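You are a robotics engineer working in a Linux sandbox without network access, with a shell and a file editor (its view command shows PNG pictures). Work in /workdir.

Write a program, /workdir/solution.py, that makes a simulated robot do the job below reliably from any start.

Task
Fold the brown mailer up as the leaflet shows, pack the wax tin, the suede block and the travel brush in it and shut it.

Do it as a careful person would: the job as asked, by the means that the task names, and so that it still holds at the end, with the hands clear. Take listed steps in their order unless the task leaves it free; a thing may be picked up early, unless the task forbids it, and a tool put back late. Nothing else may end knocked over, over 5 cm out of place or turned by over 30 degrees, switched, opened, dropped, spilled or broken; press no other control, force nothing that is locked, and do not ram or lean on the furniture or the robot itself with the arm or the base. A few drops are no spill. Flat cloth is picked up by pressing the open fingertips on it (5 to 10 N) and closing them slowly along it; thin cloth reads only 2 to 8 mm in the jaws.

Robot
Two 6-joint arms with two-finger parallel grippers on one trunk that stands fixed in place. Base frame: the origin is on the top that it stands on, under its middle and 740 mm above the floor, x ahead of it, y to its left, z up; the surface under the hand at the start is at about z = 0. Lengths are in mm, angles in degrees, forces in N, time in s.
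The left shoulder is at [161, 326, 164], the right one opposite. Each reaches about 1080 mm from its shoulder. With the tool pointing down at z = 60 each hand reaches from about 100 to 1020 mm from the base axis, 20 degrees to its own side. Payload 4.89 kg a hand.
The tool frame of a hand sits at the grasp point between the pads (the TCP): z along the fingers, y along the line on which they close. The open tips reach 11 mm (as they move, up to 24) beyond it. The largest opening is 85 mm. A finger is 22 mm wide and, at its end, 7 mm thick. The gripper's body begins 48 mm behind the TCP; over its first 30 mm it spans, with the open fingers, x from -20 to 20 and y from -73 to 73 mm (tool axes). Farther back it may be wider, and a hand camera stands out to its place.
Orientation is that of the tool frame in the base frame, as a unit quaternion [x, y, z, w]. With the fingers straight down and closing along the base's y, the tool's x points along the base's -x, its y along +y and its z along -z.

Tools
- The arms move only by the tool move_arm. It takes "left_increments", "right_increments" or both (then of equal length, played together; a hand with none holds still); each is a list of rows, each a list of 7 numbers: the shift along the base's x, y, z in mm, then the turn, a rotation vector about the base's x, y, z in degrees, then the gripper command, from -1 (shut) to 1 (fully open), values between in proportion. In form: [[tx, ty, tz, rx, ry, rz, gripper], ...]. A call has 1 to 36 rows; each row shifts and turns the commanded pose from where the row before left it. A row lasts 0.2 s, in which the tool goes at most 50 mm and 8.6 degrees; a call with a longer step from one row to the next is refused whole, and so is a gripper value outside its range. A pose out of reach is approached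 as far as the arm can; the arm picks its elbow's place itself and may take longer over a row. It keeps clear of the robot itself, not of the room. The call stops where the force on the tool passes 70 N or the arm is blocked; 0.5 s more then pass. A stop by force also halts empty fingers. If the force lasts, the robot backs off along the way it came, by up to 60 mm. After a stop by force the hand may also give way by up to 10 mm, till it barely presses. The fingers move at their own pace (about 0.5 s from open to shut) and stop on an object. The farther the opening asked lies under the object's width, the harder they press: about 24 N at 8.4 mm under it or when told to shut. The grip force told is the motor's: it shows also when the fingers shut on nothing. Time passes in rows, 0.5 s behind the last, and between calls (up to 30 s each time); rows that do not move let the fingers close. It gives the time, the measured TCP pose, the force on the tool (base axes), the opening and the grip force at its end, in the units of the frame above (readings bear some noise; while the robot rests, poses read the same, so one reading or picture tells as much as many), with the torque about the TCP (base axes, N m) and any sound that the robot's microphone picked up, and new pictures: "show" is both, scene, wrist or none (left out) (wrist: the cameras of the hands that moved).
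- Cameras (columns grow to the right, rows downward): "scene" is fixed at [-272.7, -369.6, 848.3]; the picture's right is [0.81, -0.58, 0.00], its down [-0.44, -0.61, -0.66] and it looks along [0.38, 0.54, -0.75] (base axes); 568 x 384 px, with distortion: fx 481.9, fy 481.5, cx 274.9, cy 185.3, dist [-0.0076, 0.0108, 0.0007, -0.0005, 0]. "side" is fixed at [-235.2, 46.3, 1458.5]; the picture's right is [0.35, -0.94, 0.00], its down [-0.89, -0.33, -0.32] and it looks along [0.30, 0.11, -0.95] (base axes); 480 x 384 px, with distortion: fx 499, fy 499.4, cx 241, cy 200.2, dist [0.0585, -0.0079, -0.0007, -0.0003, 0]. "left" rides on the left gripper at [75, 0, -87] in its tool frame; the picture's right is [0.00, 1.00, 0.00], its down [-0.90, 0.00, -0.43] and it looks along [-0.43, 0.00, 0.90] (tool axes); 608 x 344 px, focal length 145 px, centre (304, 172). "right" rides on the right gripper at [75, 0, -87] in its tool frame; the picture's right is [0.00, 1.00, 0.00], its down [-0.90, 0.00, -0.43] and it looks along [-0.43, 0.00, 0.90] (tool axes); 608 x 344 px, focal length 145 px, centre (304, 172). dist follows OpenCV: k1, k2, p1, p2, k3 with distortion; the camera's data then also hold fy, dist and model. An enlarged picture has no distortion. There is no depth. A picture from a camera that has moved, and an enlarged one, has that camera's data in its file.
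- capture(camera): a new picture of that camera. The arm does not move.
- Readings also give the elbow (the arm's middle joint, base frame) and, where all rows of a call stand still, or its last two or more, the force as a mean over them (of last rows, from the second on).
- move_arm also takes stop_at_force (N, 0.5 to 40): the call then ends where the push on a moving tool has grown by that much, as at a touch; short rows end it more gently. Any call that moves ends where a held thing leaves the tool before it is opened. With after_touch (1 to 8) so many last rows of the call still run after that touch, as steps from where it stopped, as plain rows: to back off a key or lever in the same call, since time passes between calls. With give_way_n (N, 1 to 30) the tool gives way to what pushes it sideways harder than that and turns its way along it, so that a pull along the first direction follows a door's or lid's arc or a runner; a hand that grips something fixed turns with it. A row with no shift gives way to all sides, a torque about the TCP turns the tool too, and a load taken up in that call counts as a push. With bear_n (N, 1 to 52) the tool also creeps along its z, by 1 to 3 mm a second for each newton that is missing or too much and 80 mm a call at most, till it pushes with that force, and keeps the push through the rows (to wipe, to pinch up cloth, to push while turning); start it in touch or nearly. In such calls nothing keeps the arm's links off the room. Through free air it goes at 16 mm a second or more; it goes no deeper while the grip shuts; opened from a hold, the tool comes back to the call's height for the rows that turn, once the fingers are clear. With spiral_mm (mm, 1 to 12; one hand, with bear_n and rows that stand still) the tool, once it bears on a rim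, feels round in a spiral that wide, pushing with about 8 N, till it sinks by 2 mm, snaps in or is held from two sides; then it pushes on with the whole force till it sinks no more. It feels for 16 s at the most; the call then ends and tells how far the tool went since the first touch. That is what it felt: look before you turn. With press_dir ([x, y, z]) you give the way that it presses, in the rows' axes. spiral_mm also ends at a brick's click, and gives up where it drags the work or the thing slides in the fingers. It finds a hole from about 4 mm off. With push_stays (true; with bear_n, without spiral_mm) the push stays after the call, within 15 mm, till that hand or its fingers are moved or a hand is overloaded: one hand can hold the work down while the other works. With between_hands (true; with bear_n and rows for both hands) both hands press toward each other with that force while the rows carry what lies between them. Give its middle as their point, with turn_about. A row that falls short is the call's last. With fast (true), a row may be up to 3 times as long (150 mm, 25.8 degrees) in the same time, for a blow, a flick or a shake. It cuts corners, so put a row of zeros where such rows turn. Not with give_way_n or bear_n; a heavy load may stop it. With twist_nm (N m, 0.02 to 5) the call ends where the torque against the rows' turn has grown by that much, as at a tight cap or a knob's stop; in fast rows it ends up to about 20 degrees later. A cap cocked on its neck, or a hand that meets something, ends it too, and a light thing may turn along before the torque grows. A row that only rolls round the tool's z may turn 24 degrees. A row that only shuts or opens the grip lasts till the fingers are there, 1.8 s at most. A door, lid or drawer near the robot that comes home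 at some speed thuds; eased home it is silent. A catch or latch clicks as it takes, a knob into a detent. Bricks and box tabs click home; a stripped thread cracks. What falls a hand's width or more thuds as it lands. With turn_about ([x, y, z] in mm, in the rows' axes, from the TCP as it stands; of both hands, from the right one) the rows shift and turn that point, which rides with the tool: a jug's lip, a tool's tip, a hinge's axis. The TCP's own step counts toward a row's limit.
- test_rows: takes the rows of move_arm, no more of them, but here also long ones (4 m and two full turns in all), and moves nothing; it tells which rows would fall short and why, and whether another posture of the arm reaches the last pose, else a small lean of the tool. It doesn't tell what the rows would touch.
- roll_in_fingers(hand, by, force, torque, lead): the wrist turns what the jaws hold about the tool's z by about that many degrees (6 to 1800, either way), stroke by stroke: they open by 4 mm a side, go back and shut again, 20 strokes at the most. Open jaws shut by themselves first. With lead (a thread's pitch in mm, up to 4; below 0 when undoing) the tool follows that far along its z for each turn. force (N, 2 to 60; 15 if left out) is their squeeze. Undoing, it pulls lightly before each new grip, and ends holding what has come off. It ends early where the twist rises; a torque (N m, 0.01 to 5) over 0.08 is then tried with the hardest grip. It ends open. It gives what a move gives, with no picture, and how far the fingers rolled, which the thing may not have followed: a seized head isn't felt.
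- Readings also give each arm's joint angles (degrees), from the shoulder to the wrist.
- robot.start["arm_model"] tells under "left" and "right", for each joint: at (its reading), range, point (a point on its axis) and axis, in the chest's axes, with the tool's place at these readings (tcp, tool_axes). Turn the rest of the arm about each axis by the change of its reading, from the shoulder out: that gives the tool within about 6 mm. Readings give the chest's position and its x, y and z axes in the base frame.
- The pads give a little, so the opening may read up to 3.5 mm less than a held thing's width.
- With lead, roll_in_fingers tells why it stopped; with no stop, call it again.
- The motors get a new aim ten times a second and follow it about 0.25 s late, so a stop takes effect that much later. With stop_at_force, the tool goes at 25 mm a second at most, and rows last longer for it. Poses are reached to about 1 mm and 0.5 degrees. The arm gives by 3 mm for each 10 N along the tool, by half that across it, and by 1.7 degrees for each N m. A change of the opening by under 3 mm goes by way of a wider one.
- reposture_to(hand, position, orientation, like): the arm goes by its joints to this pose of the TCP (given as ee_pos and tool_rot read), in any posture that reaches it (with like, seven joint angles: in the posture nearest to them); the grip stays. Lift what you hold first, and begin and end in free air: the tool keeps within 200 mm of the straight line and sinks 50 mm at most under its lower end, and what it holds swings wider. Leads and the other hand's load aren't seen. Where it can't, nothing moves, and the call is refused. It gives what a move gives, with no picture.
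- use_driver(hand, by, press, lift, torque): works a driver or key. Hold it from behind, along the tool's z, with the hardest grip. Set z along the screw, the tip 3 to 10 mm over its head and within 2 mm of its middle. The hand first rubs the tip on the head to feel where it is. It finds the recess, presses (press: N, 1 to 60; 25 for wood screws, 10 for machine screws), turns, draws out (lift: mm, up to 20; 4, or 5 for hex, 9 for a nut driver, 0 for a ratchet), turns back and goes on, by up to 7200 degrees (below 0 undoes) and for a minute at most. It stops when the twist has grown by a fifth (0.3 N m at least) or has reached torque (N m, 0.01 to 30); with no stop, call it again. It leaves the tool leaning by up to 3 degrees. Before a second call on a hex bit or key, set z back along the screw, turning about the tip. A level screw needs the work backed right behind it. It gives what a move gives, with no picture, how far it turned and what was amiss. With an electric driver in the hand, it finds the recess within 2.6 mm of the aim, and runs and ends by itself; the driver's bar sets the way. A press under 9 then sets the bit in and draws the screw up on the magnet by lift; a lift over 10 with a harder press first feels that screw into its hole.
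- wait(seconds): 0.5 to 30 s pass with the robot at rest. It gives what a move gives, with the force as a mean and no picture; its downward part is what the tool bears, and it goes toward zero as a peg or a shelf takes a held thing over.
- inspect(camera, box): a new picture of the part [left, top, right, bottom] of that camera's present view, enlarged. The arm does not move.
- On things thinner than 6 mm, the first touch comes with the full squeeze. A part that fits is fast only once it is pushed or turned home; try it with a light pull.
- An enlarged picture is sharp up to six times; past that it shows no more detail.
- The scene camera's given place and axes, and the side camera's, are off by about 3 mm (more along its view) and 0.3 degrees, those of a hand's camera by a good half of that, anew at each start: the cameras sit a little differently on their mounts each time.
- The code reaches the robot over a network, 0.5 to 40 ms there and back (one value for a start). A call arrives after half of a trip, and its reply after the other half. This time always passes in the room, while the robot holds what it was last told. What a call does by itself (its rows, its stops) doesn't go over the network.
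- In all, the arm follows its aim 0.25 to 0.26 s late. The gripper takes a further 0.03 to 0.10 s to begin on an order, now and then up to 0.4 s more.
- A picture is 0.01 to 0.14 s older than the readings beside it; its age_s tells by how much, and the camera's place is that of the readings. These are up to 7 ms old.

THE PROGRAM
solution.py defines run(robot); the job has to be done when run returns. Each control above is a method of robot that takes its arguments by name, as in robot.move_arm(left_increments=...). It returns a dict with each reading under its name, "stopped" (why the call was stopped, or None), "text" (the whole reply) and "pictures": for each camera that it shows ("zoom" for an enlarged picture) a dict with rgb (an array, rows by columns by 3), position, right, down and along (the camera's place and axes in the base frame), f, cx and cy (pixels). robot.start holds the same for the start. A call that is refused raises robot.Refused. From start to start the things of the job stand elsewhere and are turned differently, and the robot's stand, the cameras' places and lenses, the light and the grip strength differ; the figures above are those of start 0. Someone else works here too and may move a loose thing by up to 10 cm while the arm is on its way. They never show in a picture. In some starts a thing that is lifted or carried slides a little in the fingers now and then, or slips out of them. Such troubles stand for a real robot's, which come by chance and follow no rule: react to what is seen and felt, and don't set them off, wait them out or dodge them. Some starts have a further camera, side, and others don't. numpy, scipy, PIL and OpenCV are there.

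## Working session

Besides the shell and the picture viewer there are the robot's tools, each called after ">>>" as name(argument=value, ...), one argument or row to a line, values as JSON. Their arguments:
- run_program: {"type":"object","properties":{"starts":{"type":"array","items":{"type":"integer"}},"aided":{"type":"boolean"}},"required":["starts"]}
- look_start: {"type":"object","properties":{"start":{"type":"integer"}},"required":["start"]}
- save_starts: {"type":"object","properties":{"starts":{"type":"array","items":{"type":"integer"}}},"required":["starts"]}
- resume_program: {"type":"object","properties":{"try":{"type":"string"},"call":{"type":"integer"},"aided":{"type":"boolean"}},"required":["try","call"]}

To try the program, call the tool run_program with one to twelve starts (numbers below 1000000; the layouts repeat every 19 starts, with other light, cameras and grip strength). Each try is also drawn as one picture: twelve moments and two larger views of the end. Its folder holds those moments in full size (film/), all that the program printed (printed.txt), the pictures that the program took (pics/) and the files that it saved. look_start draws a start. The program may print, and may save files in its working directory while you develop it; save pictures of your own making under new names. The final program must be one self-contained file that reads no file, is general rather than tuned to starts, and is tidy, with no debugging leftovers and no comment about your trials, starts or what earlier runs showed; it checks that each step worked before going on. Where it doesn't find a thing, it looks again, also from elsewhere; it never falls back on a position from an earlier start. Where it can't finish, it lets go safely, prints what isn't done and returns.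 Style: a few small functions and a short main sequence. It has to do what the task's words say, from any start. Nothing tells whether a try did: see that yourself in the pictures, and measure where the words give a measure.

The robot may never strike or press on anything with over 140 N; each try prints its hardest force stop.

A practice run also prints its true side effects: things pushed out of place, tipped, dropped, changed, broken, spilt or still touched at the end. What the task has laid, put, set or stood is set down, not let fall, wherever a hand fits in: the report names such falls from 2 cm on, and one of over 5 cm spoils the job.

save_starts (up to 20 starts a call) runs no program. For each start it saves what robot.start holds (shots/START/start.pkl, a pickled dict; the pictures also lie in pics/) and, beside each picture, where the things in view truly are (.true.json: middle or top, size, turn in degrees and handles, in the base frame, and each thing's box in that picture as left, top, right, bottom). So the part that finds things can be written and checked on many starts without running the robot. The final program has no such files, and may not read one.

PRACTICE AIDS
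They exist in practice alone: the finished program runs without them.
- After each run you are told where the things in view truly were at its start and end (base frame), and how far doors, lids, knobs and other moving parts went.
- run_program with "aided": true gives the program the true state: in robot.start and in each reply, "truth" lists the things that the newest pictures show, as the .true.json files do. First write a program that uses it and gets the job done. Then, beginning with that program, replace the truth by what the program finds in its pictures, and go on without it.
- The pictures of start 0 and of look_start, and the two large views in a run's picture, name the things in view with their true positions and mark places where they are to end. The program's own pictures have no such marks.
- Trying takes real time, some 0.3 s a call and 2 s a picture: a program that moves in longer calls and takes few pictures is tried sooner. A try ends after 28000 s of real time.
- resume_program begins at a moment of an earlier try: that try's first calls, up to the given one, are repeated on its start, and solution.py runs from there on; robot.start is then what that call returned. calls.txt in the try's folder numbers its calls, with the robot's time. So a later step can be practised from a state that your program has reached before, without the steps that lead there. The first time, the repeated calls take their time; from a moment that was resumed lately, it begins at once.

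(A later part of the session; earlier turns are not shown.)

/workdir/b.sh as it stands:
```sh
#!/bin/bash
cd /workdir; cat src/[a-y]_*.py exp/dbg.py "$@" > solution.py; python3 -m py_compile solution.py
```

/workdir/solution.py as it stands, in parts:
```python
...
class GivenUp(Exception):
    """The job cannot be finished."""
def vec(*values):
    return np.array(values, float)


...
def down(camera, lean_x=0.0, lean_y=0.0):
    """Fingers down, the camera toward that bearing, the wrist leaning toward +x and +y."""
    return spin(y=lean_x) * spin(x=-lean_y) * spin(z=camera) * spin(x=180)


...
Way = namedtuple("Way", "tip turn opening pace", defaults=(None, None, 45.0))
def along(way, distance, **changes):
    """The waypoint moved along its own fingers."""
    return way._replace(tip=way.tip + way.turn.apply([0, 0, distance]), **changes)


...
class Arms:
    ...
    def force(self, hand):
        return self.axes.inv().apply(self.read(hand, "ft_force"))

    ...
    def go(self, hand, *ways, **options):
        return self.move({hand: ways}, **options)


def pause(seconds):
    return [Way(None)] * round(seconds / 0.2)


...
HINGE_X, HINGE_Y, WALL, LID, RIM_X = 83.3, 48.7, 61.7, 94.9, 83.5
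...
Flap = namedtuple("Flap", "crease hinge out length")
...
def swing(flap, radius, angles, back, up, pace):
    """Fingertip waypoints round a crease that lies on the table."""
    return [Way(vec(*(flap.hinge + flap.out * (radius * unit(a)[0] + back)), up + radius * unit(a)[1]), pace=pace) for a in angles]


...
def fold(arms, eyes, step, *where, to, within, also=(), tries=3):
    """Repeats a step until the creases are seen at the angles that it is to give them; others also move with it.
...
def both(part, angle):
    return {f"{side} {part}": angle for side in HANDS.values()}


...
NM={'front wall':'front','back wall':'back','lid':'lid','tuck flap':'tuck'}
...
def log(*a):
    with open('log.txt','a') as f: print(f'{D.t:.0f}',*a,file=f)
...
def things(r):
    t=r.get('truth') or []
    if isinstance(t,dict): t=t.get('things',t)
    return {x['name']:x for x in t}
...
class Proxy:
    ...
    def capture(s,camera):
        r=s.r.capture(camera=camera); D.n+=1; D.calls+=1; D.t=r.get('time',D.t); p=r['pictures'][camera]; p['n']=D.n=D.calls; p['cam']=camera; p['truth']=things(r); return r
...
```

```bash
cd /workdir && cat src/f_main.py src/b_track.py src/e_close.py
```

```text
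def work_spot(table):
    """Where both arms reach all round the blank, as far as the table's edge and what stands on it allow."""
    spots = [vec(min(240, table.edge - 60) - 6 * k, -16 - 3 * k, -90) for k in range(8)]
    return roomiest(spots, lambda spot: table.clearance(table.tall)[table.marked(folded({**flat(*spot), "tuck": 58}, CORNERS)) > 0].min(), 5)


def between(*poses):
    """Poses on the way through these."""
    return [a + part * vec(*(b - a)[:2], wrap(b[2] - a[2])) for a, b in zip(poses, poses[1:]) for part in np.linspace(0, 1, 7)]


def drags(eyes):
    """The flaps by which the blank is dragged to the work spot, each with the poses on the way; a raised front wall goes round the mast."""
    here, work = eyes.pose(), work_spot(eyes.table)
    if -170 < here[2] < -10:
        return [(TUCK_FLAP, between(here, *[vec(work[0], 70, here[2])] * int(eyes.shape["front"] > 10), work))]
    turned = vec(min(eyes.table.edge - 143, 180), 100, -150)
    return [(FRONT_FLAP, between(here, vec(205, -55, 135), turned)), (TUCK_FLAP, between(turned, vec(work[0], 70, -150), work))]


def drag(arms, eyes, poses):
    """Drags the blank through these poses by the pinched flap."""
    grip = arms.at(1)
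    for pose in poses:
        arms.go(1, arms.from_base(Way(vec(*placed(grip.tip[None], *pose)[0], grip.tip[2]), spin(z=pose[2]) * grip.turn, pace=20)))
        eyes.shape.update(zip(("x", "y", "yaw"), pose))
        check_pinch(arms)
    eyes.follow()


def slide_blank(arms, eyes, toward):
    """Slides the blank some way toward a place, under the right hand's open fingertips."""
    touch = Way(vec(25, -30, CARD), down(-90), 85)
    way = (toward - eyes.pose())[:2]
    shift = min(110, 1.3 * np.linalg.norm(way)) * unit(bearing(way))
    end = arms.from_base(arms.to_base(touch)._replace(tip=arms.to_base(touch).tip + (*shift, 0)))
    stand_by(arms, -1)
    arms.go(1, *route(arms, 1, above(touch, 6), 90))
    arms.trust_reading(1)
    arms.go(1, touch._replace(pace=3))
    arms.go(1, *pause(0.6), end._replace(pace=5), bear_n=8)
    arms.trust_reading(1)
    arms.go(1, above(end, 90))
    eyes.shape.update(zip("xy", eyes.pose()[:2] + 0.7 * shift))
    eyes.follow()


def turn_blank(arms, eyes, poses):
    """Drags the blank round by its front wall, and lets that spring back between the open jaws."""
    if eyes.pose()[0] < 90:
        raise Failed("the blank lies too near the robot for both hands")
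    grab_flap(arms, eyes, FRONT_FLAP)
    arms.go(1, pinch(FRONT_FLAP, 90, pace=6))
    eyes.shape["front"] = 90
    drag(arms, eyes, poses)
    arms.go(1, Way(None, opening=85), *pause(0.4), along(arms.at(1), -60, opening=85), Way(vec(0, 60, 110)))
    eyes.follow({"front": 48})


def fetch_blank(arms, eyes):
    """Clears the way and drags the blank to the work spot, where the right hand keeps hold of the tuck flap.
    Where no flap can be had, the blank is first slid part of the way."""
    for _ in range(10):
        ways = drags(eyes)
        clear_away(arms, eyes, footprint(eyes.table, [flat(*pose) for _, poses in ways for pose in poses], 35))
        flap, poses = ways[0]
        if eyes.off(poses[0]) > 15:
            continue
        try:
            if flap is FRONT_FLAP:
                turn_blank(arms, eyes, poses[1:])
                continue
            grab_raised_tuck(arms, eyes) if eyes.shape["back"] > 6 else grab_flap(arms, eyes, flap)
            drag(arms, eyes, poses[1:])
            if eyes.off(poses[-1]) < 8:
                return
        except Failed:
            pass
        let_go(arms)
        eyes.follow({flap.crease: eyes.shape[flap.crease] / 2})
        if eyes.off(poses[0]) < 15 and eyes.off(poses[6]) > 12:
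            with suppress(Failed):
                slide_blank(arms, eyes, poses[6])
    raise GivenUp("the blank could not be brought to the work spot")


def recentre(arms, eyes):
    """Drags the open tray back to the work spot by its front wall, if it has strayed."""
    work, front = work_spot(eyes.table), eyes.shape["front"]
    if front > 60 and eyes.shape["lid"] < 10 and (np.abs(wrap(eyes.pose() - work)) > (22, 22, 10)).any():
        grip = Way(vec(30, -HINGE_Y - 40 * unit(front)[0], 38), down(0), 40)
        let_go(arms)
        stand_by(arms, -1)
        arms.go(1, *route(arms, 1, above(grip, 45), 130))
        close_on(arms, grip)
        drag(arms, eyes, between(eyes.pose(), work)[1:])
        arms.go(1, Way(None, opening=40), *pause(0.4), above(arms.at(1), 70, opening=40))
        look_out(arms)
        eyes.follow({"front": front})


def fold(arms, eyes, step, *where, to, within, also=(), tries=3):
    """Repeats a step until the creases are seen at the angles that it is to give them; others also move with it.
    What looks wrong from where the hands end is first looked at from both sides."""
    def wrong(seen):
        return ", ".join(f"the {k} crease stands at {seen[k]:.0f} instead of {to[k]} degrees" for k in to if abs(seen[k] - to[k]) > within)

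    angles = {**to, **dict(also)}
    for _ in range(tries):
        with suppress(Failed):
            recentre(arms, eyes)
            step(arms, eyes, *where)
            if not wrong(eyes.follow(angles)):
                break
        let_go(arms)
        if not wrong(eyes.look_over(angles)):
            break
    else:
        raise GivenUp(wrong(eyes.shape))
    eyes.shape.update(angles)


def both(part, angle):
    return {f"{side} {part}": angle for side in HANDS.values()}


def fold_tray(arms, eyes):
    fold(arms, eyes, fold_back_wall, to={"back": 81, "lid": -38}, within=14, also={"tuck": 40, **both("back ear", -12)}, tries=5)
    fold(arms, eyes, fold_front_wall, to={"front": 88}, within=14, also=both("front ear", -15))
    for hand in (1, -1):
        fold(arms, eyes, fold_ears, hand, to={f"{HANDS[hand]} {wall} ear": 90 for wall in ("front", "back")}, within=20)
    fold(arms, eyes, right_walls, to={"back": 82, "front": 89}, within=8, also={"lid": -36})
    for hand in (1, -1):
        fold(arms, eyes, fold_side, hand, to=side_angles(hand), within=14)


def close_box(arms, eyes):
    for hand in (1, -1):
        fold(arms, eyes, fold_wing, hand, to={f"{HANDS[hand]} wing": 92}, within=25, also={"lid": -9, "back": 85, "tuck": 38})
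    fold(arms, eyes, swing_lid, to={"lid": 37}, within=14, also={"tuck": 45, "back": 90})
    fold(arms, eyes, crease_tuck, to={"tuck": 62}, within=11)
    fold(arms, eyes, shut_lid, to={"lid": 90, "tuck": 90}, within=13, tries=4)
    fold(arms, eyes, square_up, to={"lid": 90}, within=13, tries=1)


def run(robot):
    arms = Arms(robot)
    eyes = Eyes(arms)
    try:
        eyes.survey()
        fold_tray(arms, eyes)
        pack(arms, eyes)
        close_box(arms, eyes)
        print("The mailer is folded, packed and shut.")
    except (Failed, GivenUp, robot.Refused) as trouble:
        print("Not finished:", trouble)
        let_go(arms)


LEAFLET_SLOPE = 0.3


class Table(Area):
    """A map of the table top: how far it reaches, where it is bare, and what stands on it."""

    def __init__(self, pictures, shape):
        super().__init__((-200, -800), (760, 800), 5)
        seen = np.max([self.seen(p, "table", 0) for p in pictures], axis=0) > 0.5
        seen = (self.clearance(self.clearance(~seen) > 15) <= 15) | self.marked(folded(shape, CORNERS))
        columns, rows = (np.flatnonzero(counts > 0.3 * counts.max()) for counts in (seen.sum(axis=0), seen.sum(axis=1)))
        self.top = np.zeros(seen.shape, bool)
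        self.top[rows[0]:rows[-1], columns[0]:columns[-1]] = True
        self.edge = self.xy[0, columns[-1], 0]
        self.bare = self.top & (self.clearance(self.clearance(seen) > 35) > 55)
        covered = self.top & (seen == 0) & (self.xy[..., 0] > 280)
        _, patches, sizes, _ = cv2.connectedComponentsWithStats(np.uint8(covered))
        self.tall = self.clearance(self.clearance(covered & (sizes[patches, 4] > 1000)) > 50) > 50
        rim = self.xy[self.tall & (self.clearance(~self.tall) < 40)][::60]
        self.standing = [(x + LEAFLET_SLOPE * z, y, z, 15) for x, y in rim for z in (20, 75, 130, 185, 240)]


# Places from which the hands look over the table: ahead, aside, up, and the wrist's lean.
VIEWS = (((270, 150, 300, 25), (360, 330, 310, 35)), ((340, 110, 330, 38), (400, 430, 330, 15)), ((320, 160, 215, 0),))
SWAYING = {"front": 2, "back": 3, "lid": 4, "tuck": 4, **{f"{side} {part}": 4 for side in HANDS.values() for part in ("front ear", "back ear", "wing")}}


class Eyes:
    """Keeps track of the table, the mailer and the items with the cameras on the hands."""

    def __init__(self, arms):
        self.arms, self.items, self.shunned, self.cast = arms, {}, [], {}
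        self.mount = {h: mount_error(arms.reading["pictures"][name], *arms.measured(h)) for h, name in HANDS.items()}
        self.shape = self.table = self.recognised = None

    def picture(self, hand):
        picture = self.arms.robot.capture(camera=HANDS[hand])["pictures"][HANDS[hand]]
        if hand not in self.cast:
            self.cast[hand] = colour_cast(picture)
        return tinted({**picture, "position": picture["position"] + self.mount[hand] @ camera_axes(picture)}, self.cast[hand])

    def overview(self, views):
        pictures, arms = [], self.arms
        for x, y, z, lean in views:
            arms.move({h: route(arms, h, arms.from_base(Way(vec(x, -h * y, z), down(180, lean), 0)), 330) for h in HANDS})
            pictures += [self.picture(h) for h in HANDS]
        return pictures

    def survey(self):
        """Finds the flat blank, maps the table and finds the items."""
        pictures = []
        for views in VIEWS:
            pictures += self.overview(views)
            score, pose = spot_blank(pictures)
            if score > 0.6:
                self.shape = flat(*pose)
                self.follow(pictures=pictures)
                self.table = Table(pictures, self.shape)
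                self.arms.standing = self.table.standing
                for name in ITEMS:
                    self.search(name, pictures)
                return
        raise GivenUp("the mailer is not to be seen")

    def pose(self):
        return vec(self.shape["x"], self.shape["y"], wrap(self.shape["yaw"]))

    def off(self, pose):
        """The most that the mailer is off a pose, in millimetres or degrees."""
        return np.abs(wrap(self.pose() - pose)).max()

    def follow(self, angles=(), pictures=None):
        """Measures the mailer afresh, after a step that was to bring creases to these angles; the hands' frame goes with it."""
        pictures, angles = pictures or [self.picture(h) for h in HANDS], dict(angles)
        doubts = {"x": 6, "y": 6, "yaw": 3, **{k: v for k, v in SWAYING.items() if abs(self.shape[k]) > 5}, **dict.fromkeys(angles, 6)}
        shape = bent_onto(self.shape, self.shape, angles, pictures)
        moved = shifted_onto(shape, pictures)
        if agreement(moved, pictures) > 1.1 * agreement(shape, pictures):
            shape = shifted_onto(bent_onto(moved, self.shape, angles, pictures), pictures)
        shape, errors = fitted(shape, doubts, pictures)
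        self.recognised = (np.abs(errors) < 2.5).sum() > max(20, len(errors) / 2)
        if self.recognised:
            self.shape.update({k: shape[k] for k in ("x", "y", "yaw", *angles)})
        self.arms.set_frame(*self.pose())
        return self.shape

    def look_over(self, angles):
        """Measures the mailer from both sides, and from farther off if it does not look as it should. The ears do not show from there."""
        for views in VIEWS[::-1]:
            self.follow({k: angle for k, angle in angles.items() if not k.endswith("ear")}, self.overview(views))
            if self.recognised:
                return self.shape
        raise GivenUp("the mailer no longer has a shape that can be worked on")

    def apart(self, name, area, distance=24):
        """The cells of an area that lie so far from the other items."""
        return np.all([area.distance(pose) > distance for other, pose in self.items.items() if other != name], axis=0)

    def search(self, name, pictures=None):
        """Looks for an item all over the table, from other places too if need be."""
        allowed = self.table.top & ~self.table.tall & self.apart(name, self.table)
        for views in VIEWS * 2:
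            score, pose = spot_item(ITEMS[name], pictures or self.overview(views), self.table, allowed, range(0, 180, 10))
            if score > 0.15:
                self.items[name] = pose
                return
            pictures = None
        raise GivenUp(f"the {name} is not to be seen")

    def close_look(self, name, picture, near):
        """The exact pose of an item that lies near a place, or None. One that has tumbled is known by its outline alone."""
        item, wide = ITEMS[name], Area(near[:2] - 190, near[:2] + 190, 2.5)
        tumbled = item._replace(marks=[Mark("thing", [item.outline], item.size[2], 0.25, 0.9)])
        for looks, reach in ((item, 130), (tumbled, 25)):
            likely = self.apart(name, wide) * (wide.distance(near) < reach) * (1 - wide.distance(near) / 400)
            pose = spot_item(looks, [picture], wide, likely, range(0, 180, 10), near)[1]
            narrow = Area(pose[:2] - 70, pose[:2] + 70, 1)
            score, pose = spot_item(looks, [picture], narrow, narrow.distance(pose) < 14, pose[2] + np.arange(-12, 13, 1.5), pose)
            if score > 0.4:
                return pose

    def relocate(self, name, picture, near):
        """Notes where an item lies now. Tells whether the picture showed it close by; else it is sought all over the table."""
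        pose = self.close_look(name, picture, near)
        if pose is None:
            self.search(name)
        else:
            self.items[name] = pose
        return pose is not None

    def obstacles(self, name=None):
        """Balls for what stands on the table, the mailer's raised panels and the other items."""
        found = [*self.table.standing, *((*p, 3) for p in np.vstack(folded(self.shape, EDGES))[::4] if p[2] > 8)]
        for other, pose in self.items.items():
            length, width, _ = ITEMS[other].size
            if other != name:
                found += [(*(pose[:2] + part * (length - width) * unit(pose[2])), 10, width / 2) for part in (-0.5, 0, 0.5)]
        return np.array(found)


def grip_side(arms, hand):
    """Takes the double side wall between the jaws, which also squares the box to the hand."""
    turn = down(-90, 0, -15)
    arms.go(hand, Way(vec(hand * 130, -30, 130), down(-90), 36), Way(vec(hand * RIM_X, -30, 100), turn))
    arms.trust_reading(hand)
    arms.go(hand, Way(vec(hand * RIM_X, -14, 40), turn, pace=20), Way(None, opening=0), *pause(0.4))


def fold_wing(arms, eyes, hand):
    """Pushes a lid wing forward from behind, sweeps it over, and pinches it flat on the lid."""
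    def way(x, y, z, opening, swivel, pace=14, lean=36, tilt=14):
        turn = spin(x=-tilt) * spin(z=hand * swivel) * down(outward(hand), hand * lean)
        return Way(vec(hand * x, y, z) + turn.apply([0, -hand * opening / 2, 0]), turn, opening, pace)

    slope = min(44, eyes.shape["back"] + eyes.shape["lid"])
    y, z = vec(HINGE_Y, 0) + WALL * unit(eyes.shape["back"]) + 72.5 * unit(slope) + 21.5 * unit(slope - 90)
    arms.go(hand, way(165, 30, 150, 0, 0, 45, 20, 0))
    grip_side(arms, -hand)
    arms.go(hand, way(165, 50, 135, 0, 0, 45, 20, 0), way(165, y + 2, z + 4, 0, 0, 45, 25, 0), way(118, y, z, 0, 0, 30, 36, 5), *pause(0.4))
    arms.go(hand, way(118, 90, 104, 10, 0), way(116, 46, 110, 50, 20), *pause(0.4), way(106, 27, 112, 54, 35), way(88, 19, 113, 54, 35),
            way(66, 23, 113, 54, 35), way(56, 42, 112, 56, 32), *pause(0.4))
    arms.go(hand, way(54, 54, 110, 30, 15, 6, 42), way(56, 60, 108, 2, 0, 4, 42), *pause(1))
    arms.go(hand, way(56, 42, 112, 60, 20, 8), way(95, 36, 125, 70, 20), way(150, 30, 160, 50, 0, 40, 20, 0))
    arms.move({hand: [lookout(hand)], -hand: [Way(None, opening=30), *pause(0.6), along(arms.at(-hand), -60, opening=30), Way(vec(-160 * hand, -20, 170)), lookout(-hand)]})


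def lid_point(rise, tuck, distance):
    """Side view of a point past the tuck's crease, with the lid open by rise."""
    return vec(HINGE_Y + 4, WALL + 1) + LID * unit(180 - rise) + distance * unit(180 - rise + tuck)


def swing_lid(arms, eyes):
    """The left hand pushes the lid over the box; the right one holds the side wall until the wing comes."""
    def way(rise, pace=16):
        return Way(vec(0, *lid_point(rise, 46, 22) + 9 * unit(120 - rise)), down(-90), 0, pace)

    grip_side(arms, 1)
    arms.go(-1, Way(vec(-60, 60, 235), down(-90), 0), Way(vec(0, 150, 215)), way(146, 30), *pause(0.4), *(way(rise) for rise in (130, 115, 100, 88)))
    arms.go(1, Way(None, opening=30), Way(vec(RIM_X, -40, 85)), Way(vec(170, -20, 110)))
    arms.go(-1, *(way(rise) for rise in (75, 60, 45, 30, 14)), *pause(1.4), way(30), way(50), way(65), Way(vec(-60, -60, 215)), lookout(-1))


def back_up(arms):
    """Stands the right fingers behind the top of the back wall."""
    turn = down(0, 16, 38)
    arms.go(1, Way(vec(arms.at(1).tip[0], 100, 110), turn, 0), Way(vec(0, 100, 75)), Way(vec(0, 75, 48)))
    arms.trust_reading(1)
    arms.go(1, Way(vec(-4, HINGE_Y + 9, 48), turn, pace=5))


def finger_edge(y, z, lean, pace=10, higher=39):
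    """The waypoint that brings the back of the shut fingers to y and z, so far above their tips: by default at their step."""
    turn = down(-90, 0, lean)
    return Way(vec(0, y, z) + turn.apply([FINGER, 0, higher]), turn, 0, pace)


def crease_tuck(arms, eyes):
    """Catches the tuck flap's edge in the step above the fingertips, and bends it well past square."""
    if arms.at(1).tip[2] > 60:
        back_up(arms)
        eyes.follow()
    arms.go(-1, finger_edge(-100, 225, 5, 45), finger_edge(-100, 168, 5, 30), *pause(0.4), finger_edge(-56, 168, 5), finger_edge(-53, 150, 5),
            *pause(0.4), finger_edge(-46, 118, 5), finger_edge(-31, 106, 0), *pause(3.4))
    arms.go(-1, finger_edge(-60, 112, 0), finger_edge(-95, 125, 0, 16), finger_edge(-95, 245, 0, 45), lookout(-1))


def tuck_in(arms):
    """Drags the tuck flap back by its face and down behind the front wall, through the thumb notch."""
    face = lambda rise, tuck, lean, pace=10: finger_edge(*lid_point(rise, tuck, 33), lean, pace, 0)
    arms.go(-1, finger_edge(-95, 215, 0, 45), face(80, 58, -8, 30))
    arms.trust_reading(-1)
    arms.go(-1, face(60, 64, -8), face(50, 72, -8), face(46, 84, -8), *pause(0.4), face(46, 100, -8), face(44, 114, -2), *pause(0.4),
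            face(34, 114, 4), face(25, 108, 8), finger_edge(-33, 103, 12, 6), finger_edge(-35, 102, 18, 3))


def shut_lid(arms, eyes):
    """The left hand leads the tuck flap in; the right one takes the lid over from it and presses it home."""
    top = lambda y, z, pace: Way(vec(25, y, z), down(0, 16, 38), 0, pace)
    if arms.at(1).tip[2] > 60:
        back_up(arms)
    tuck_in(arms)
    arms.go(1, Way(arms.at(1).tip + [0, 5, 0], pace=2), top(64, 85, 15), top(12, 104, 20), top(10, 90, 6), top(10, 84, 3))
    arms.go(-1, finger_edge(-50, 106, 18, 6), finger_edge(-85, 125, 0, 20))
    arms.go(1, top(4, 76, 4), top(-10, 68, 4), *pause(8))
    resisted = arms.force(1)[2] > 12
    arms.go(1, top(-10, 76, 2), top(20, 110, 30))
    arms.move({h: [above(arms.at(h), 50), lookout(h)] for h in HANDS})
    if resisted:
        raise GivenUp("something in the box keeps the lid from going down")


def square_up(arms, eyes):
    """Nudges the front wall upright against the shut lid."""
    front = lambda y, z, pace: Way(vec(-12, y, z), down(-90), 0, pace)
    back_up(arms)
    arms.go(-1, front(-85, 85, 45), front(-85, 44, 25), front(-60, 44, 5), *pause(4), front(-80, 44, 10), front(-80, 150, 45))
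    arms.go(1, Way(vec(0, 80, 60), pace=10), Way(vec(60, 100, 150)))
    arms.move({h: [lookout(h)] for h in HANDS})
```

```bash
cd /workdir && cat exp/chain.py exp/dbg.py; cat lg.sh; ls runs | tail -30
```

```text
import os
START=int(os.getcwd().split('start')[-1])
def peek(tag,arms):
    T=things(arms.robot.r.capture(camera='left'))
    P={NM[n[13:]]:t['now'] for n,t in T.items() if 'now' in t and n[13:] in NM}
    log('PEEK',tag,[P.get(k) for k in('back','lid','tuck')],arms.force(1).round(),arms.force(-1).round())
class X: s=0; used=False
SLIDE={207:13,226:16,245:20,264:26,283:None}[START]
_chain,_close,_lead,_bend=chain,close_on,lead,bend_lid_back
def chain(*a):
    if a[0]>70 and not X.used: X.s,X.used=SLIDE or 0,True
    return along(_chain(*a),X.s)
def close_on(*a): X.s=0; _close(*a)
def lead(arms,start,leg,*a):
    first=not X.used
    r=_lead(arms,start,leg,*a); peek((leg[-1],r),arms)
    if first and SLIDE is None: arms.go(1,Way(None,opening=12),*pause(1),Way(None,opening=0),*pause(1))
    return r
def bend_lid_back(arms):
    peek('free',arms)
    wall, behind = Flap("back", vec(30, HINGE_Y), vec(0, 1), WALL), lambda y, z, lean, pace=45: Way(vec(30, y, z), down(0, 0, lean), 0, pace)
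    arms.go(1, behind(255, 200, 10), behind(255, 20, 15), behind(228, 16, 30, 15)); peek('behind',arms)
    arms.go(1, *swing(wall, 172, range(12, 73, 12), 0, 0, 15)); peek('arc',arms)
    arms.go(1, behind(108, 120, 32, 15), behind(98, 75, 36, 15)); peek('down',arms)
    arms.go(1, *swing(wall, 45, range(65, 141, 15), 9, 0, 12), *pause(2)); peek('over',arms)
    arms.go(1, *swing(wall, 45, (100, 70, 40), 12, 0, 25), behind(190, 35, 40, 25), behind(225, 45, 20), behind(225, 215, 10), Way(vec(120, 0, 215))); peek('done',arms)
def fold_tray(arms,eyes):
    fold(arms, eyes, fold_back_wall, to={"back": 81, "lid": -38}, within=14, also={"tuck": 40, **both("back ear", -12)}, tries=3)
    raise GivenUp('exp')


# ---- practice logging only ----
import pickle, sys, time as _time, traceback
np.set_printoptions(precision=1, suppress=True, linewidth=200)
NM={'front wall':'front','back wall':'back','lid':'lid','tuck flap':'tuck'}
for _s in('left','right'): NM.update({f'{_s} front ear':f'{_s} front ear',f'{_s} back ear':f'{_s} back ear',f'{_s} lid wing':f'{_s} wing',f'{_s} outer wall':f'{_s} wall',f'{_s} wall top':f'{_s} rim',f'{_s} inner wall':f'{_s} inner'})
def short(k): return k if ' ' not in k else k[0].upper()+''.join(w[0] for w in k.split()[1:])+('g' if 'wing' in k else '')
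class D: T={}; n=0; t=0.; rec=[]; calls=0; fresh={}; arms=None; eyes=None
def log(*a):
    with open('log.txt','a') as f: print(f'{D.t:.0f}',*a,file=f)
def keep(**k):
    with open('rec.pk','ab') as f: pickle.dump(k,f)
def things(r):
    t=r.get('truth') or []
    if isinstance(t,dict): t=t.get('things',t)
    return {x['name']:x for x in t}
def caller(skip=('move','go','<dictcomp>','<listcomp>','<genexpr>','<lambda>','move_arm','rise','picture','capture')):
    f=sys._getframe(2); out=[]
    while f and len(out)<2:
        if f.f_code.co_name not in skip and not f.f_code.co_name.startswith('_'): out.append(f'{f.f_code.co_name}:{f.f_lineno}' if not out else f.f_code.co_name)
        f=f.f_back
    return '<'.join(out)
def true_shape(T,last):
    s=dict(last); P={NM[n[13:]]:t for n,t in T.items() if 'now' in t and n[13:] in NM}
    for n,t in P.items(): s[n]=t['now']
    ys=[];cs=[]
    for n,t in P.items():
        if n in('front','back','lid','tuck') or n.endswith(('wall','rim','inner')): ys.append((bearing(t['axis'])-bearing(PANELS[n][2])-s['yaw']+180)%360-180+s['yaw'])
    if ys: s['yaw']=np.mean(ys)
    for n,t in P.items():
        if PANELS[n][0]=='floor': cs.append(np.array(t['pivot'][:2])-spin(z=s['yaw']).apply([*PANELS[n][1],0])[:2])
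    if 'brown mailer' in T: cs.append(T['brown mailer']['centre'][:2])
    if cs: s['x'],s['y']=np.mean(cs,0)
    return s,P,bool(cs)
class Proxy:
    def __init__(s,r): s.r=r; s.start=r.start; s.Refused=r.Refused
    def capture(s,camera):
        r=s.r.capture(camera=camera); D.n+=1; D.calls+=1; D.t=r.get('time',D.t); p=r['pictures'][camera]; p['n']=D.n=D.calls; p['cam']=camera; p['truth']=things(r); return r
    def move_arm(s,**kw):
        r=s.r.move_arm(**kw); D.t=r['time']; D.calls+=1; A=D.arms; o=f'  c{D.calls} {caller()}'
        for h,nm in HANDS.items():
            F=A.axes.inv().apply(r[nm+'_ft_force']); op=r[nm+'_opening']; mv=nm+'_increments' in kw
            if mv:
                tip=A.local((np.array(r[nm+'_ee_pos']),Rotation.from_quat(r[nm+'_tool_rot'])),np.clip(op,0,85)).tip; e=tip-A.at(h).tip
                o+=f' {nm[0].upper()}{tip.round().astype(int)}'+(f' e{e}' if np.linalg.norm(e)>3 else '')
            if np.linalg.norm(F)>2.5: o+=f' {nm[0]}F{F.round().astype(int)}'
            if mv and 1<op<84: o+=f' o{op:.1f}'
        if r['stopped']: o+=' STOP '+str(r['stopped'])[:170]
        for line in r['text'].split('\n'):
            if not line.startswith(('left_','right_','chest','time','left joints','right joints','stopped','stops so far','head pan','hardest press')) and line.strip(): o+=' ~'+line[:170]
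        log(re.sub(r'\[ +','[',re.sub(r'(?<=\S)  +',' ',o))); return r
def _patch():
    ai,ei,fo,cl,se,fi,fa,si=Arms.__init__,Eyes.__init__,Eyes.follow,Eyes.close_look,Eyes.search,fitted,Failed.__init__,spot_item
    pic=Eyes.picture
    def _ai(s,r): D.arms=s; ai(s,r)
    def _ei(s,a): D.eyes=s; ei(s,a); log('mount',s.mount)
    def _pic(s,h): p=pic(s,h); D.rec=(D.rec+[p])[-8:]; return p
    def slim(ps): return [{k:v for k,v in p.items() if k in('n','cam','truth','position','right','down','along','f','cx','cy')} for p in ps]
    def merged(ps):
        T={}
        for p in ps: T.update(p.get('truth',{}))
        return T
    def _fi(g,d,ps): r=fi(g,d,ps); D.fit.append(f'{(np.abs(r[1])<2.5).sum()}/{len(r[1])}'); return r
    def _fo(s,angles=(),pictures=None):
        before=dict(s.shape); D.fit=[]; t=_time.process_time(); r=fo(s,angles,pictures); t=_time.process_time()-t; ps=pictures or D.rec[-2:]; T=merged(ps); ts,P,has=true_shape(T,r)
        o=f"SEE {caller()} p{ps[0]['n']} [{r['x']:.0f} {r['y']:.0f} {r['yaw']:.0f}] {'>'.join(D.fit)} {t:.1f}s"
        if has: o+=f" err{vec(*spin(z=-r['yaw']).apply([r['x']-ts['x'],r['y']-ts['y'],0])[:2],r['yaw']-ts['yaw'])}"
        for k in CREASES:
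            if k in dict(angles) or (k in P and max(abs(r[k]-ts[k]),abs(s.shape[k]-ts[k]))>8): o+=f" {short(k)}={r[k]:.0f}"+(f"({ts[k]:.0f})" if k in P else '')
        log(o); keep(kind='follow',who=caller(),before=before,angles=dict(angles),pics=slim(ps),seen=dict(r),t=D.t); return r
    def _si(*a,**k): r=si(*a,**k); D.sc.append(r[0]); return r
    def off(name,pose,T):
        if name not in T or pose is None: return ''
        t=T[name]; c=t.get('centre') or t.get('top'); return f" err{vec(*(pose[:2]-c[:2]),0 if name=='wax tin' else wrap(pose[2]-t['yaw'],180))} z{c[2]:.0f}"+(f" tilt{t['tilt']}" if t.get('tilt',0)>3 else '')
    def _cl(s,name,p,near,reach=130,base=0.):
        D.sc=[]; r=cl(s,name,p,near); log(f"LOOK {caller()} p{p['n']} {name} {r} sc{np.round(D.sc,2).tolist()}{off(name,r,p['truth'])}")
        keep(kind='close',name=name,pics=slim([p]),near=near,reach=reach,base=base,got=r,items=dict(s.items),t=D.t); return r
    def _se(s,name,pictures=None):
        D.sc=[]
        try: se(s,name,pictures)
        finally: log(f"SEARCH {caller()} p{D.n} {name} {s.items.get(name)} sc{np.round(D.sc,2).tolist()}{off(name,s.items.get(name),merged(pictures or D.rec[-4:]))}")
    def _fa(s,*a): fa(s,*a); log('FAILED',caller(),*a)
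    D.sc=[]; D.fit=[]
    Arms.__init__,Eyes.__init__,Eyes.follow,Eyes.close_look,Eyes.search,Eyes.picture,Failed.__init__=_ai,_ei,_fo,_cl,_se,_pic,_fa
    globals().update(fitted=_fi,spot_item=_si)
_patch()
_run=run
def run(robot):
    try: _run(Proxy(robot))
    except Exception: log('CRASH',traceback.format_exc()); print('CRASH',traceback.format_exc()[-300:])
    log('END cpu',round(_time.process_time()))
#!/bin/bash
# lg.sh RUN [grep pattern] [width]
cat /workdir/runs/$1*/log.txt | sed -E 's/ ~hardest press.*//; s/:[0-9]+</</; s/ [0-9.]+s / /; s/ \(the readings.*//; s/; the commanded pose.*//; s/: the force on the tool changed by as much as was asked/ touch/; s/STOP stopped in/STOP/' | grep -E "${2:-^[0-9]+ [A-Z]|STOP|~}" | cut -c1-${3:-170}
044_start164
044_start166
044_start170
044_start171
044_start172
044_start173
044_start174
044_start175
044_start176
045_start191
045_start192
045_start193
045_start196
045_start197
045_start200
045_start202
045_start207
046_start191
046_start192
046_start196
046_start197
046_start200
046_start202
046_start207
046_start212
047_start207
047_start226
047_start245
047_start264
047_start283
```

```bash
cd /workdir && ls runs/046_start207 runs/047_start207; ./lg.sh 046_start207 '.' 200 | sed -n '20,90p'
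```

```text
runs/046_start207:
calls.txt
film
film.png
log.txt
pics
printed.txt
rec.pk
solution.py

runs/047_start207:
calls.txt
film
film.png
log.txt
pics
printed.txt
rec.pk
solution.py
30   c19 slide_blank<fold_tray R[25 -30 8]
31   c20 slide_blank<fold_tray R[25 -30 2] rF[1 -1 2]
36   c21 slide_blank<fold_tray R[-14 72 1] rF[2 -2 8]
37   c22 slide_blank<fold_tray R[-15 73 90]
37 SEE slide_blank<fold_tray p23 [214 -45 261] 366/376 err[-0.4 -0.5  0.2]
40   c25 slide_blank<fold_tray R[25 -30 5]
41   c26 slide_blank<fold_tray R[24 -29 2]
46   c27 slide_blank<fold_tray R[-22 70 2] rF[2 -4 10]
47   c28 slide_blank<fold_tray R[-21 70 89]
47 SEE slide_blank<fold_tray p29 [264 -35 261] 358/375 err[-0.4  0.   0. ]
51   c31 stand_by<grab_flap R[200 108 278]
55   c32 grab_flap<fetch_blank L[28 134 50]
62   c33 grab_flap<fetch_blank R[30 280 58]
62 SEE grab_flap<fetch_blank p34 [264 -35 261] 170/173 err[-0.7 -0.2  0. ]
63   c36 press<grab_flap L[28 134 10]
65   c37 press<grab_flap L[27 135 4] e[-0.1 0.1 10.2] lF[-1 -6 26]
65   c38 bear<press L[27 135 4] e[-0.1 0.1 12.2] lF[-3 -7 29]
66   c39 lift_flap<grab_flap lF[-3 -8 30] R[30 279 40]
66 SEE lift_flap<grab_flap p40 [264 -35 261] 136/142 err[-0.1 -0.2 -0. ] tuck=-0(0)
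68   c42 catch_edge<lift_flap lF[-2 -8 30] R[30 279 2]
69   c43 catch_edge<lift_flap lF[-2 -7 29] R[30 278 0] rF[1 2 6]
70   c44 catch_edge<lift_flap lF[-2 -7 30] R[30 273 0] e[-0.4 4.8 3. ] rF[-1 13 4]
73   c45 catch_edge<lift_flap lF[-1 -7 29] R[30 245 49] e[-0.4 1.7 4.4] rF[2 7 9]
74   c46 lift_flap<grab_flap lF[-2 -7 30] R[29 276 42]
74 SEE lift_flap<grab_flap p47 [264 -35 261] 131/135 err[-0.6 -0.2  0. ] tuck=26(26)
81   c49 grab_flap<fetch_blank lF[-2 -7 30] R[30 243 60] o34.6
84   c50 close_on<close_on lF[0 -7 30] R[29 220 23] rF[-2 3 0] o2.1
85   c51 grab_flap<fetch_blank L[26 135 44]
89   c52 stand_by<grab_flap L[-293 32 279]
90   c53 drag<fetch_blank R[22 215 24] o2.1
91   c54 drag<fetch_blank R[14 211 24] o2.1
91   c55 drag<fetch_blank R[6 207 24] o2.1
92   c56 drag<fetch_blank R[-2 202 23] o2.1
93   c57 drag<fetch_blank R[-10 199 24] o2.1
94   c58 drag<fetch_blank R[-18 194 23] rF[2 0 3] o2.1
94 SEE drag<fetch_blank p59 [239 -17 -90] 362/376 err[-1.4 -0.5  0.2]
97   c61 fold_back_wall<fold L[-3 -23 50]
97 SEE fold_back_wall<fold p62 [239 -17 -90] 315/320 err[-1.1 -0.8  0.1]
98   c64 press<fold_back_wall L[-2 -23 9]
100   c65 press<fold_back_wall L[0 -25 4] e[0.4 -0.6 10.5] lF[-3 -3 27]
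101   c66 bear<press L[0 -25 4] e[0.3 -0.5 14.1] lF[-6 -3 37]
108   c67 lead<lead lF[-6 -1 37] R[30 -7 171] rF[3 -1 5] o2.1
109   c68 lead<lead lF[-5 -1 36] R[30 -8 172] rF[3 0 2] o2.1
110   c69 lead<lead lF[-5 -1 36] R[30 -9 172] o2.1
110   c70 lead<lead lF[-6 -3 38] R[30 -10 173] rF[5 2 -2] o2.1
110 PEEK ((107, 0, 120, 5.5), 6) [99.9, 11.9, 8.1] [ 5.  2. -2.] [-6. -3. 38.]
115   c71 lead<lead lF[-5 -2 37] R[30 219 51] rF[2 3 0] o2.1
115 PEEK ((12, 0, 51, 2), 6) [2.2, 13.9, 35.2] [2. 3. 0.] [-5. -2. 37.]
118   c72 lead<lead lF[-5 -7 38] R[30 210 49] e[0.4 10.6 2.5] rF[2 24 7] o7.0
118 PEEK ((45, -54, 51, 0), 6) [-0.1, 13.9, 50.6] [ 2. 24.  7.] [-5. -7. 38.]
118 FAILED check_pinch<lead the flap is not in the jaws
121   c73 let_go<fold lF[-4 -7 38] R[30 217 53] e[0.4 16.6 5.3] o35.9
122   c74 let_go<fold lF[-5 -6 37] R[30 228 83] o35.9
123   c75 let_go<fold lF[-4 -5 38] R[30 228 130] o35.9
124   c76 let_go<fold L[-11 -37 32]
125   c77 let_go<fold L[-12 -37 131]
130   c78 overview<look_over L[-176 81 215] R[143 80 215]
130 SEE look_over<fold p79 [236 -15 -90] 299/428 err[-1.8 -1.1  0. ] back=4 lid=2 tuck=41
133   c81 stand_by<grab_flap R[235 102 280]
136   c82 grab_flap<fetch_blank L[28 134 49]
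144   c83 grab_flap<fetch_blank R[90 234 89]
146   c84 grab_flap<fetch_blank R[29 276 59]
146 SEE grab_flap<fetch_blank p85 [236 -17 -90] 82/111 err[ 1.3 -1.1  0.1]
148   c87 press<grab_flap L[28 134 8]
149   c88 press<grab_flap L[27 134 4] e[0.2 -0.6 10.3] lF[-3 -2 21]
150   c89 bear<press L[27 134 4] e[0.2 -0.6 13.7] lF[-5 -5 32]
150   c90 lift_flap<grab_flap lF[-6 -5 33] R[30 276 41]
150 SEE lift_flap<grab_flap p91 [236 -20 -90] 46/78 err[ 3.9 -3.   0.4] tuck=10(33)
152   c93 catch_edge<lift_flap lF[-5 -5 33] R[29 277 3]
153   c94 catch_edge<lift_flap lF[-5 -5 31] R[30 277 0] rF[0 -2 4]
154   c95 catch_edge<lift_flap lF[-5 -5 32] R[30 268 0] rF[1 2 3]
```

```bash
cd /workdir && for s in 207 226 245 264 283; do echo == $s; ./lg.sh 047_start$s 'PEEK' 200 | head -10; done
```

```text
== 207
76 PEEK ((107, 0, 120, 5.5), 6) [97.6, 14.9, 7.8] [ 6.  2. -4.] [-5.  1. 37.]
80 PEEK ((12, 0, 51, 2), 6) [-0.0, 17.1, 34.6] [-0.  4.  1.] [-5. -2. 37.]
83 PEEK ((45, -54, 51, 0), 6) [-0.1, 13.6, 51.4] [ 3. 23.  6.] [-5. -8. 38.]
85 PEEK ((40, -10, 75, 0), 6) [20.1, 19.9, 35.2] [2. 2. 1.] [-4. -7. 37.]
86 PEEK free [18.4, 12.2, 32.0] [-0.  1.  0.] [-5. -7. 37.]
88 PEEK behind [18.4, 12.2, 32.0] [ 1. -0.  0.] [-4. -6. 38.]
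92 PEEK arc [56.8, 19.1, 33.4] [-0.  0.  0.] [-3. -6. 38.]
94 PEEK down [29.4, 69.8, 31.9] [-0.  1.  1.] [-4. -5. 37.]
98 PEEK over [50.3, 150.8, -86.9] [-1.  1.  8.] [-3. -5. 37.]
103 PEEK done [17.1, 137.4, -36.7] [-1. -0.  0.] [-3. -3. 37.]
== 226
78 PEEK ((107, 0, 120, 5.5), 6) [93.5, 19.9, 6.7] [ 3.  2. -3.] [-1.  2. 38.]
82 PEEK ((12, 0, 51, 2), 6) [-0.0, 17.0, 34.7] [0. 4. 2.] [-1.  1. 38.]
86 PEEK ((45, -54, 51, 0), 6) [-0.1, 16.6, 39.1] [ 4. 30.  8.] [ -1. -11.  40.]
88 PEEK ((40, -10, 75, 0), 6) [16.5, 24.7, 34.3] [-1.  2.  2.] [ -2. -10.  39.]
89 PEEK free [17.7, 16.4, 31.5] [-0. -0.  0.] [ -2. -11.  40.]
91 PEEK behind [17.7, 16.4, 31.5] [-0.  0.  0.] [-3. -9. 40.]
95 PEEK arc [52.0, 23.4, 32.8] [-0.  1. -0.] [-1. -7. 39.]
97 PEEK down [27.5, 70.4, 31.2] [1. 1. 0.] [-1. -8. 39.]
102 PEEK over [48.2, 151.1, -85.7] [-1.  2.  9.] [-2. -8. 39.]
107 PEEK done [14.7, 138.1, -33.3] [ 0.  0. -0.] [-1. -8. 39.]
== 245
106 PEEK ((107, 0, 120, 5.5), 6) [83.4, 37.9, -1.3] [2. 1. 0.] [-2. -1. 34.]
110 PEEK ((12, 0, 51, 2), 6) [-0.1, 14.0, 39.0] [ 1. 14.  4.] [-2. -2. 34.]
114 PEEK ((45, -54, 51, 0), 6) [-0.1, 9.9, 54.8] [ 3. 31.  6.] [ -2. -15.  36.]
115 PEEK ((40, -10, 75, 0), 6) [6.6, 37.4, 30.8] [-1.  1.  1.] [ -3. -13.  34.]
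117 PEEK free [13.6, 23.6, 23.0] [-0.  0.  1.] [ -2. -11.  35.]
119 PEEK behind [13.6, 23.6, 23.0] [ 1. -0.  0.] [ -2. -12.  35.]
123 PEEK arc [45.7, 35.0, 23.9] [-0.  0.  1.] [ -2. -10.  35.]
125 PEEK down [24.1, 75.6, 22.7] [1. 0. 1.] [-2. -9. 35.]
129 PEEK over [49.0, 151.4, -86.3] [ 0.  2. 10.] [ -1. -10.  35.]
134 PEEK done [16.1, 138.2, -37.5] [1. 0. 0.] [-2. -7. 34.]
== 264
76 PEEK ((107, 0, 120, 5.5), 6) [74.8, 50.3, -4.7] [2. 1. 0.] [-3. -1. 35.]
80 PEEK ((12, 0, 51, 2), 6) [-0.1, 11.1, 43.9] [ 2. 22.  5.] [-2. -7. 37.]
84 PEEK ((45, -54, 51, 0), 6) [-0.1, 3.1, 76.0] [ 2. 24.  3.] [ -3. -11.  37.]
85 PEEK ((40, -10, 75, 0), 6) [-0.0, 44.9, 30.8] [1. 3. 2.] [ -3. -11.  38.]
86 PEEK free [14.1, 20.4, 26.7] [-1.  0. -1.] [ -3. -11.  38.]
88 PEEK behind [14.1, 20.4, 26.7] [ 0. -1. -0.] [ -2. -11.  37.]
92 PEEK arc [45.0, 35.7, 28.2] [0. 0. 0.] [-3. -9. 37.]
94 PEEK down [22.7, 79.1, 26.7] [0. 0. 1.] [-2. -9. 36.]
99 PEEK over [47.6, 151.2, -84.2] [ 0.  2. 10.] [-2. -8. 36.]
104 PEEK done [9.8, 83.4, None] [-0.  0.  0.] [-2. -8. 36.]
== 283
104 PEEK ((107, 0, 120, 5.5), 0) [100.6, 4.5, 10.2] [ 6.  3. -4.] [-6. -0. 38.]
115 PEEK ((12, 0, 51, 2), 6) [-0.0, 15.9, 38.4] [-1.  7.  2.] [-4. -2. 35.]
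118 PEEK ((45, -54, 51, 0), 6) [-0.1, 8.0, 68.2] [ 2. 13.  2.] [-3. -2. 36.]
120 PEEK ((40, -10, 75, 0), 6) [10.2, 34.6, 31.3] [2. 3. 1.] [-3. -2. 35.]
122 PEEK free [16.7, 18.2, 33.2] [-0.  0.  0.] [-4. -2. 35.]
124 PEEK behind [16.7, 18.2, 33.2] [-0.  0.  0.] [-3. -2. 36.]
128 PEEK arc [52.3, 25.6, 33.2] [ 0.  0. -0.] [-3. -2. 35.]
130 PEEK down [33.3, 67.0, 33.0] [1. 1. 1.] [-3. -1. 36.]
134 PEEK over [50.7, 150.5, -86.6] [1. 2. 8.] [-3. -3. 35.]
139 PEEK done [16.3, 137.5, -36.9] [-1.  0.  1.] [-2. -1. 34.]
```

```bash
cd /workdir && grep -n "def bend_lid_back" -A8 runs/046_start207/solution.py | head -30; cat > exp/chain.py <<'EOF'

import os
START=int(os.getcwd().split('start')[-1])
def peek(tag,arms):
    T=things(arms.robot.r.capture(camera='left'))
    P={NM[n[13:]]:t['now'] for n,t in T.items() if 'now' in t and n[13:] in NM}
    log('PEEK',tag,[P.get(k) for k in('back','lid','tuck')],arms.force(1).round(),arms.force(-1).round())
class X: s=0; used=False
SLIDE,VAR={207:(16,'A'),226:(16,'B'),245:(16,'D'),264:(26,'A'),283:(26,'B'),302:(26,'D')}[START]
_chain,_close,_lead,_bend,_rel=chain,close_on,lead,bend_lid_back,release_tuck
def chain(*a):
    if a[0]>70 and not X.used: X.s,X.used=SLIDE or 0,True
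    return along(_chain(*a),X.s)
def close_on(*a): X.s=0; _close(*a)
def lead(arms,start,leg,*a):
    r=_lead(arms,start,leg,*a); peek((leg[-1],r),arms)
    return r
def release_tuck(arms,start,last,slipped):
    if last[0]==40 and VAR=='D':
        lead(arms,start,[(25,0,65,4),(60,0,85,5),(107,0,120,5.5)],3,slipped)
        start,last=(107,0,120,5.5),(60,0,85,3)
    _rel(arms,start,last,slipped)
def bend_lid_back(arms):
    peek('free',arms)
    wall, behind = Flap("back", vec(30, HINGE_Y), vec(0, 1), WALL), lambda y, z, lean, pace=45: Way(vec(30, y, z), down(0, 0, lean), 0, pace)
    arms.go(1, behind(255, 200, 10), behind(255, 20, 15), behind(228, 16, 30, 15)); peek('behind',arms)
    if VAR=='B':
        arms.go(1, *swing(wall, 172, range(12, 37, 12), 0, 0, 15)); peek('arc',arms)
        arms.go(1, behind(165, 60, 42, 15), behind(130, 25, 44, 15)); peek('down',arms)
    else:
        arms.go(1, behind(200, 16, 42, 15), behind(150, 16, 44, 15)); peek('in',arms)
    arms.go(1, behind(103, 17, 44, 15)); peek('at wall',arms)
    arms.go(1, *swing(wall, 45, range(35, 81, 15), 9, 0, 12)); peek('half',arms)
    arms.go(1, *swing(wall, 45, range(95, 141, 15), 9, 0, 12), *pause(2)); peek('over',arms)
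    arms.go(1, *swing(wall, 45, (100, 70, 40), 12, 0, 25), behind(190, 35, 40, 25), behind(225, 45, 20), behind(225, 215, 10), Way(vec(120, 0, 215))); peek('done',arms)
def fold_tray(arms,eyes):
    fold(arms, eyes, fold_back_wall, to={"back": 81, "lid": -38}, within=14, also={"tuck": 40, **both("back ear", -12)}, tries=2)
    raise GivenUp('exp')
EOF
./b.sh exp/chain.py
```

```text
923:def bend_lid_back(arms):
924-    """Pushes the raised back wall over from behind, so that the left hand stops the lid and bends it back."""
925-    wall, behind = Flap("back", vec(30, HINGE_Y), vec(0, 1), WALL), lambda y, z, lean, pace=45: Way(vec(30, y, z), down(0, 0, lean), 0, pace)
926-    arms.go(1, behind(130, 235, 10), behind(210, 215, 10), behind(210, 35, 15), behind(150, 22, 42, 25))
927-    arms.go(1, *swing(wall, 45, (25, *range(40, 131, 15)), 9, 0, 12), *pause(2), *swing(wall, 45, (100, 70, 40), 12, 0, 25), behind(190, 35, 42, 25))
928-    arms.go(1, behind(225, 45, 20), behind(225, 215, 10), Way(vec(120, 0, 215)))
929-
930-
931-def fold_back_wall(arms, eyes):
--
1663:def bend_lid_back(arms):
1664-    peek('free',arms)
1665-    wall, behind = Flap("back", vec(30, HINGE_Y), vec(0, 1), WALL), lambda y, z, lean, pace=45: Way(vec(30, y, z), down(0, 0, lean), 0, pace)
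1666-    arms.go(1, behind(130, 235, 10), behind(210, 215, 10), behind(210, 35, 15), behind(150, 22, 42, 25)); peek('behind',arms)
1667-    for a in (25,40,70,100,115,130): arms.go(1, *swing(wall, 45, (a,), 9, 0, 12)); peek(a,arms)
1668-    arms.go(1,*pause(1.4), *swing(wall, 45, (100, 70, 40), 12, 0, 25), behind(190, 35, 42, 25))
1669-    arms.go(1, behind(225, 45, 20), behind(225, 215, 10), Way(vec(120, 0, 215))); peek('done',arms)
1670-def fold_tray(arms,eyes):
1671-    if PUSH:
```

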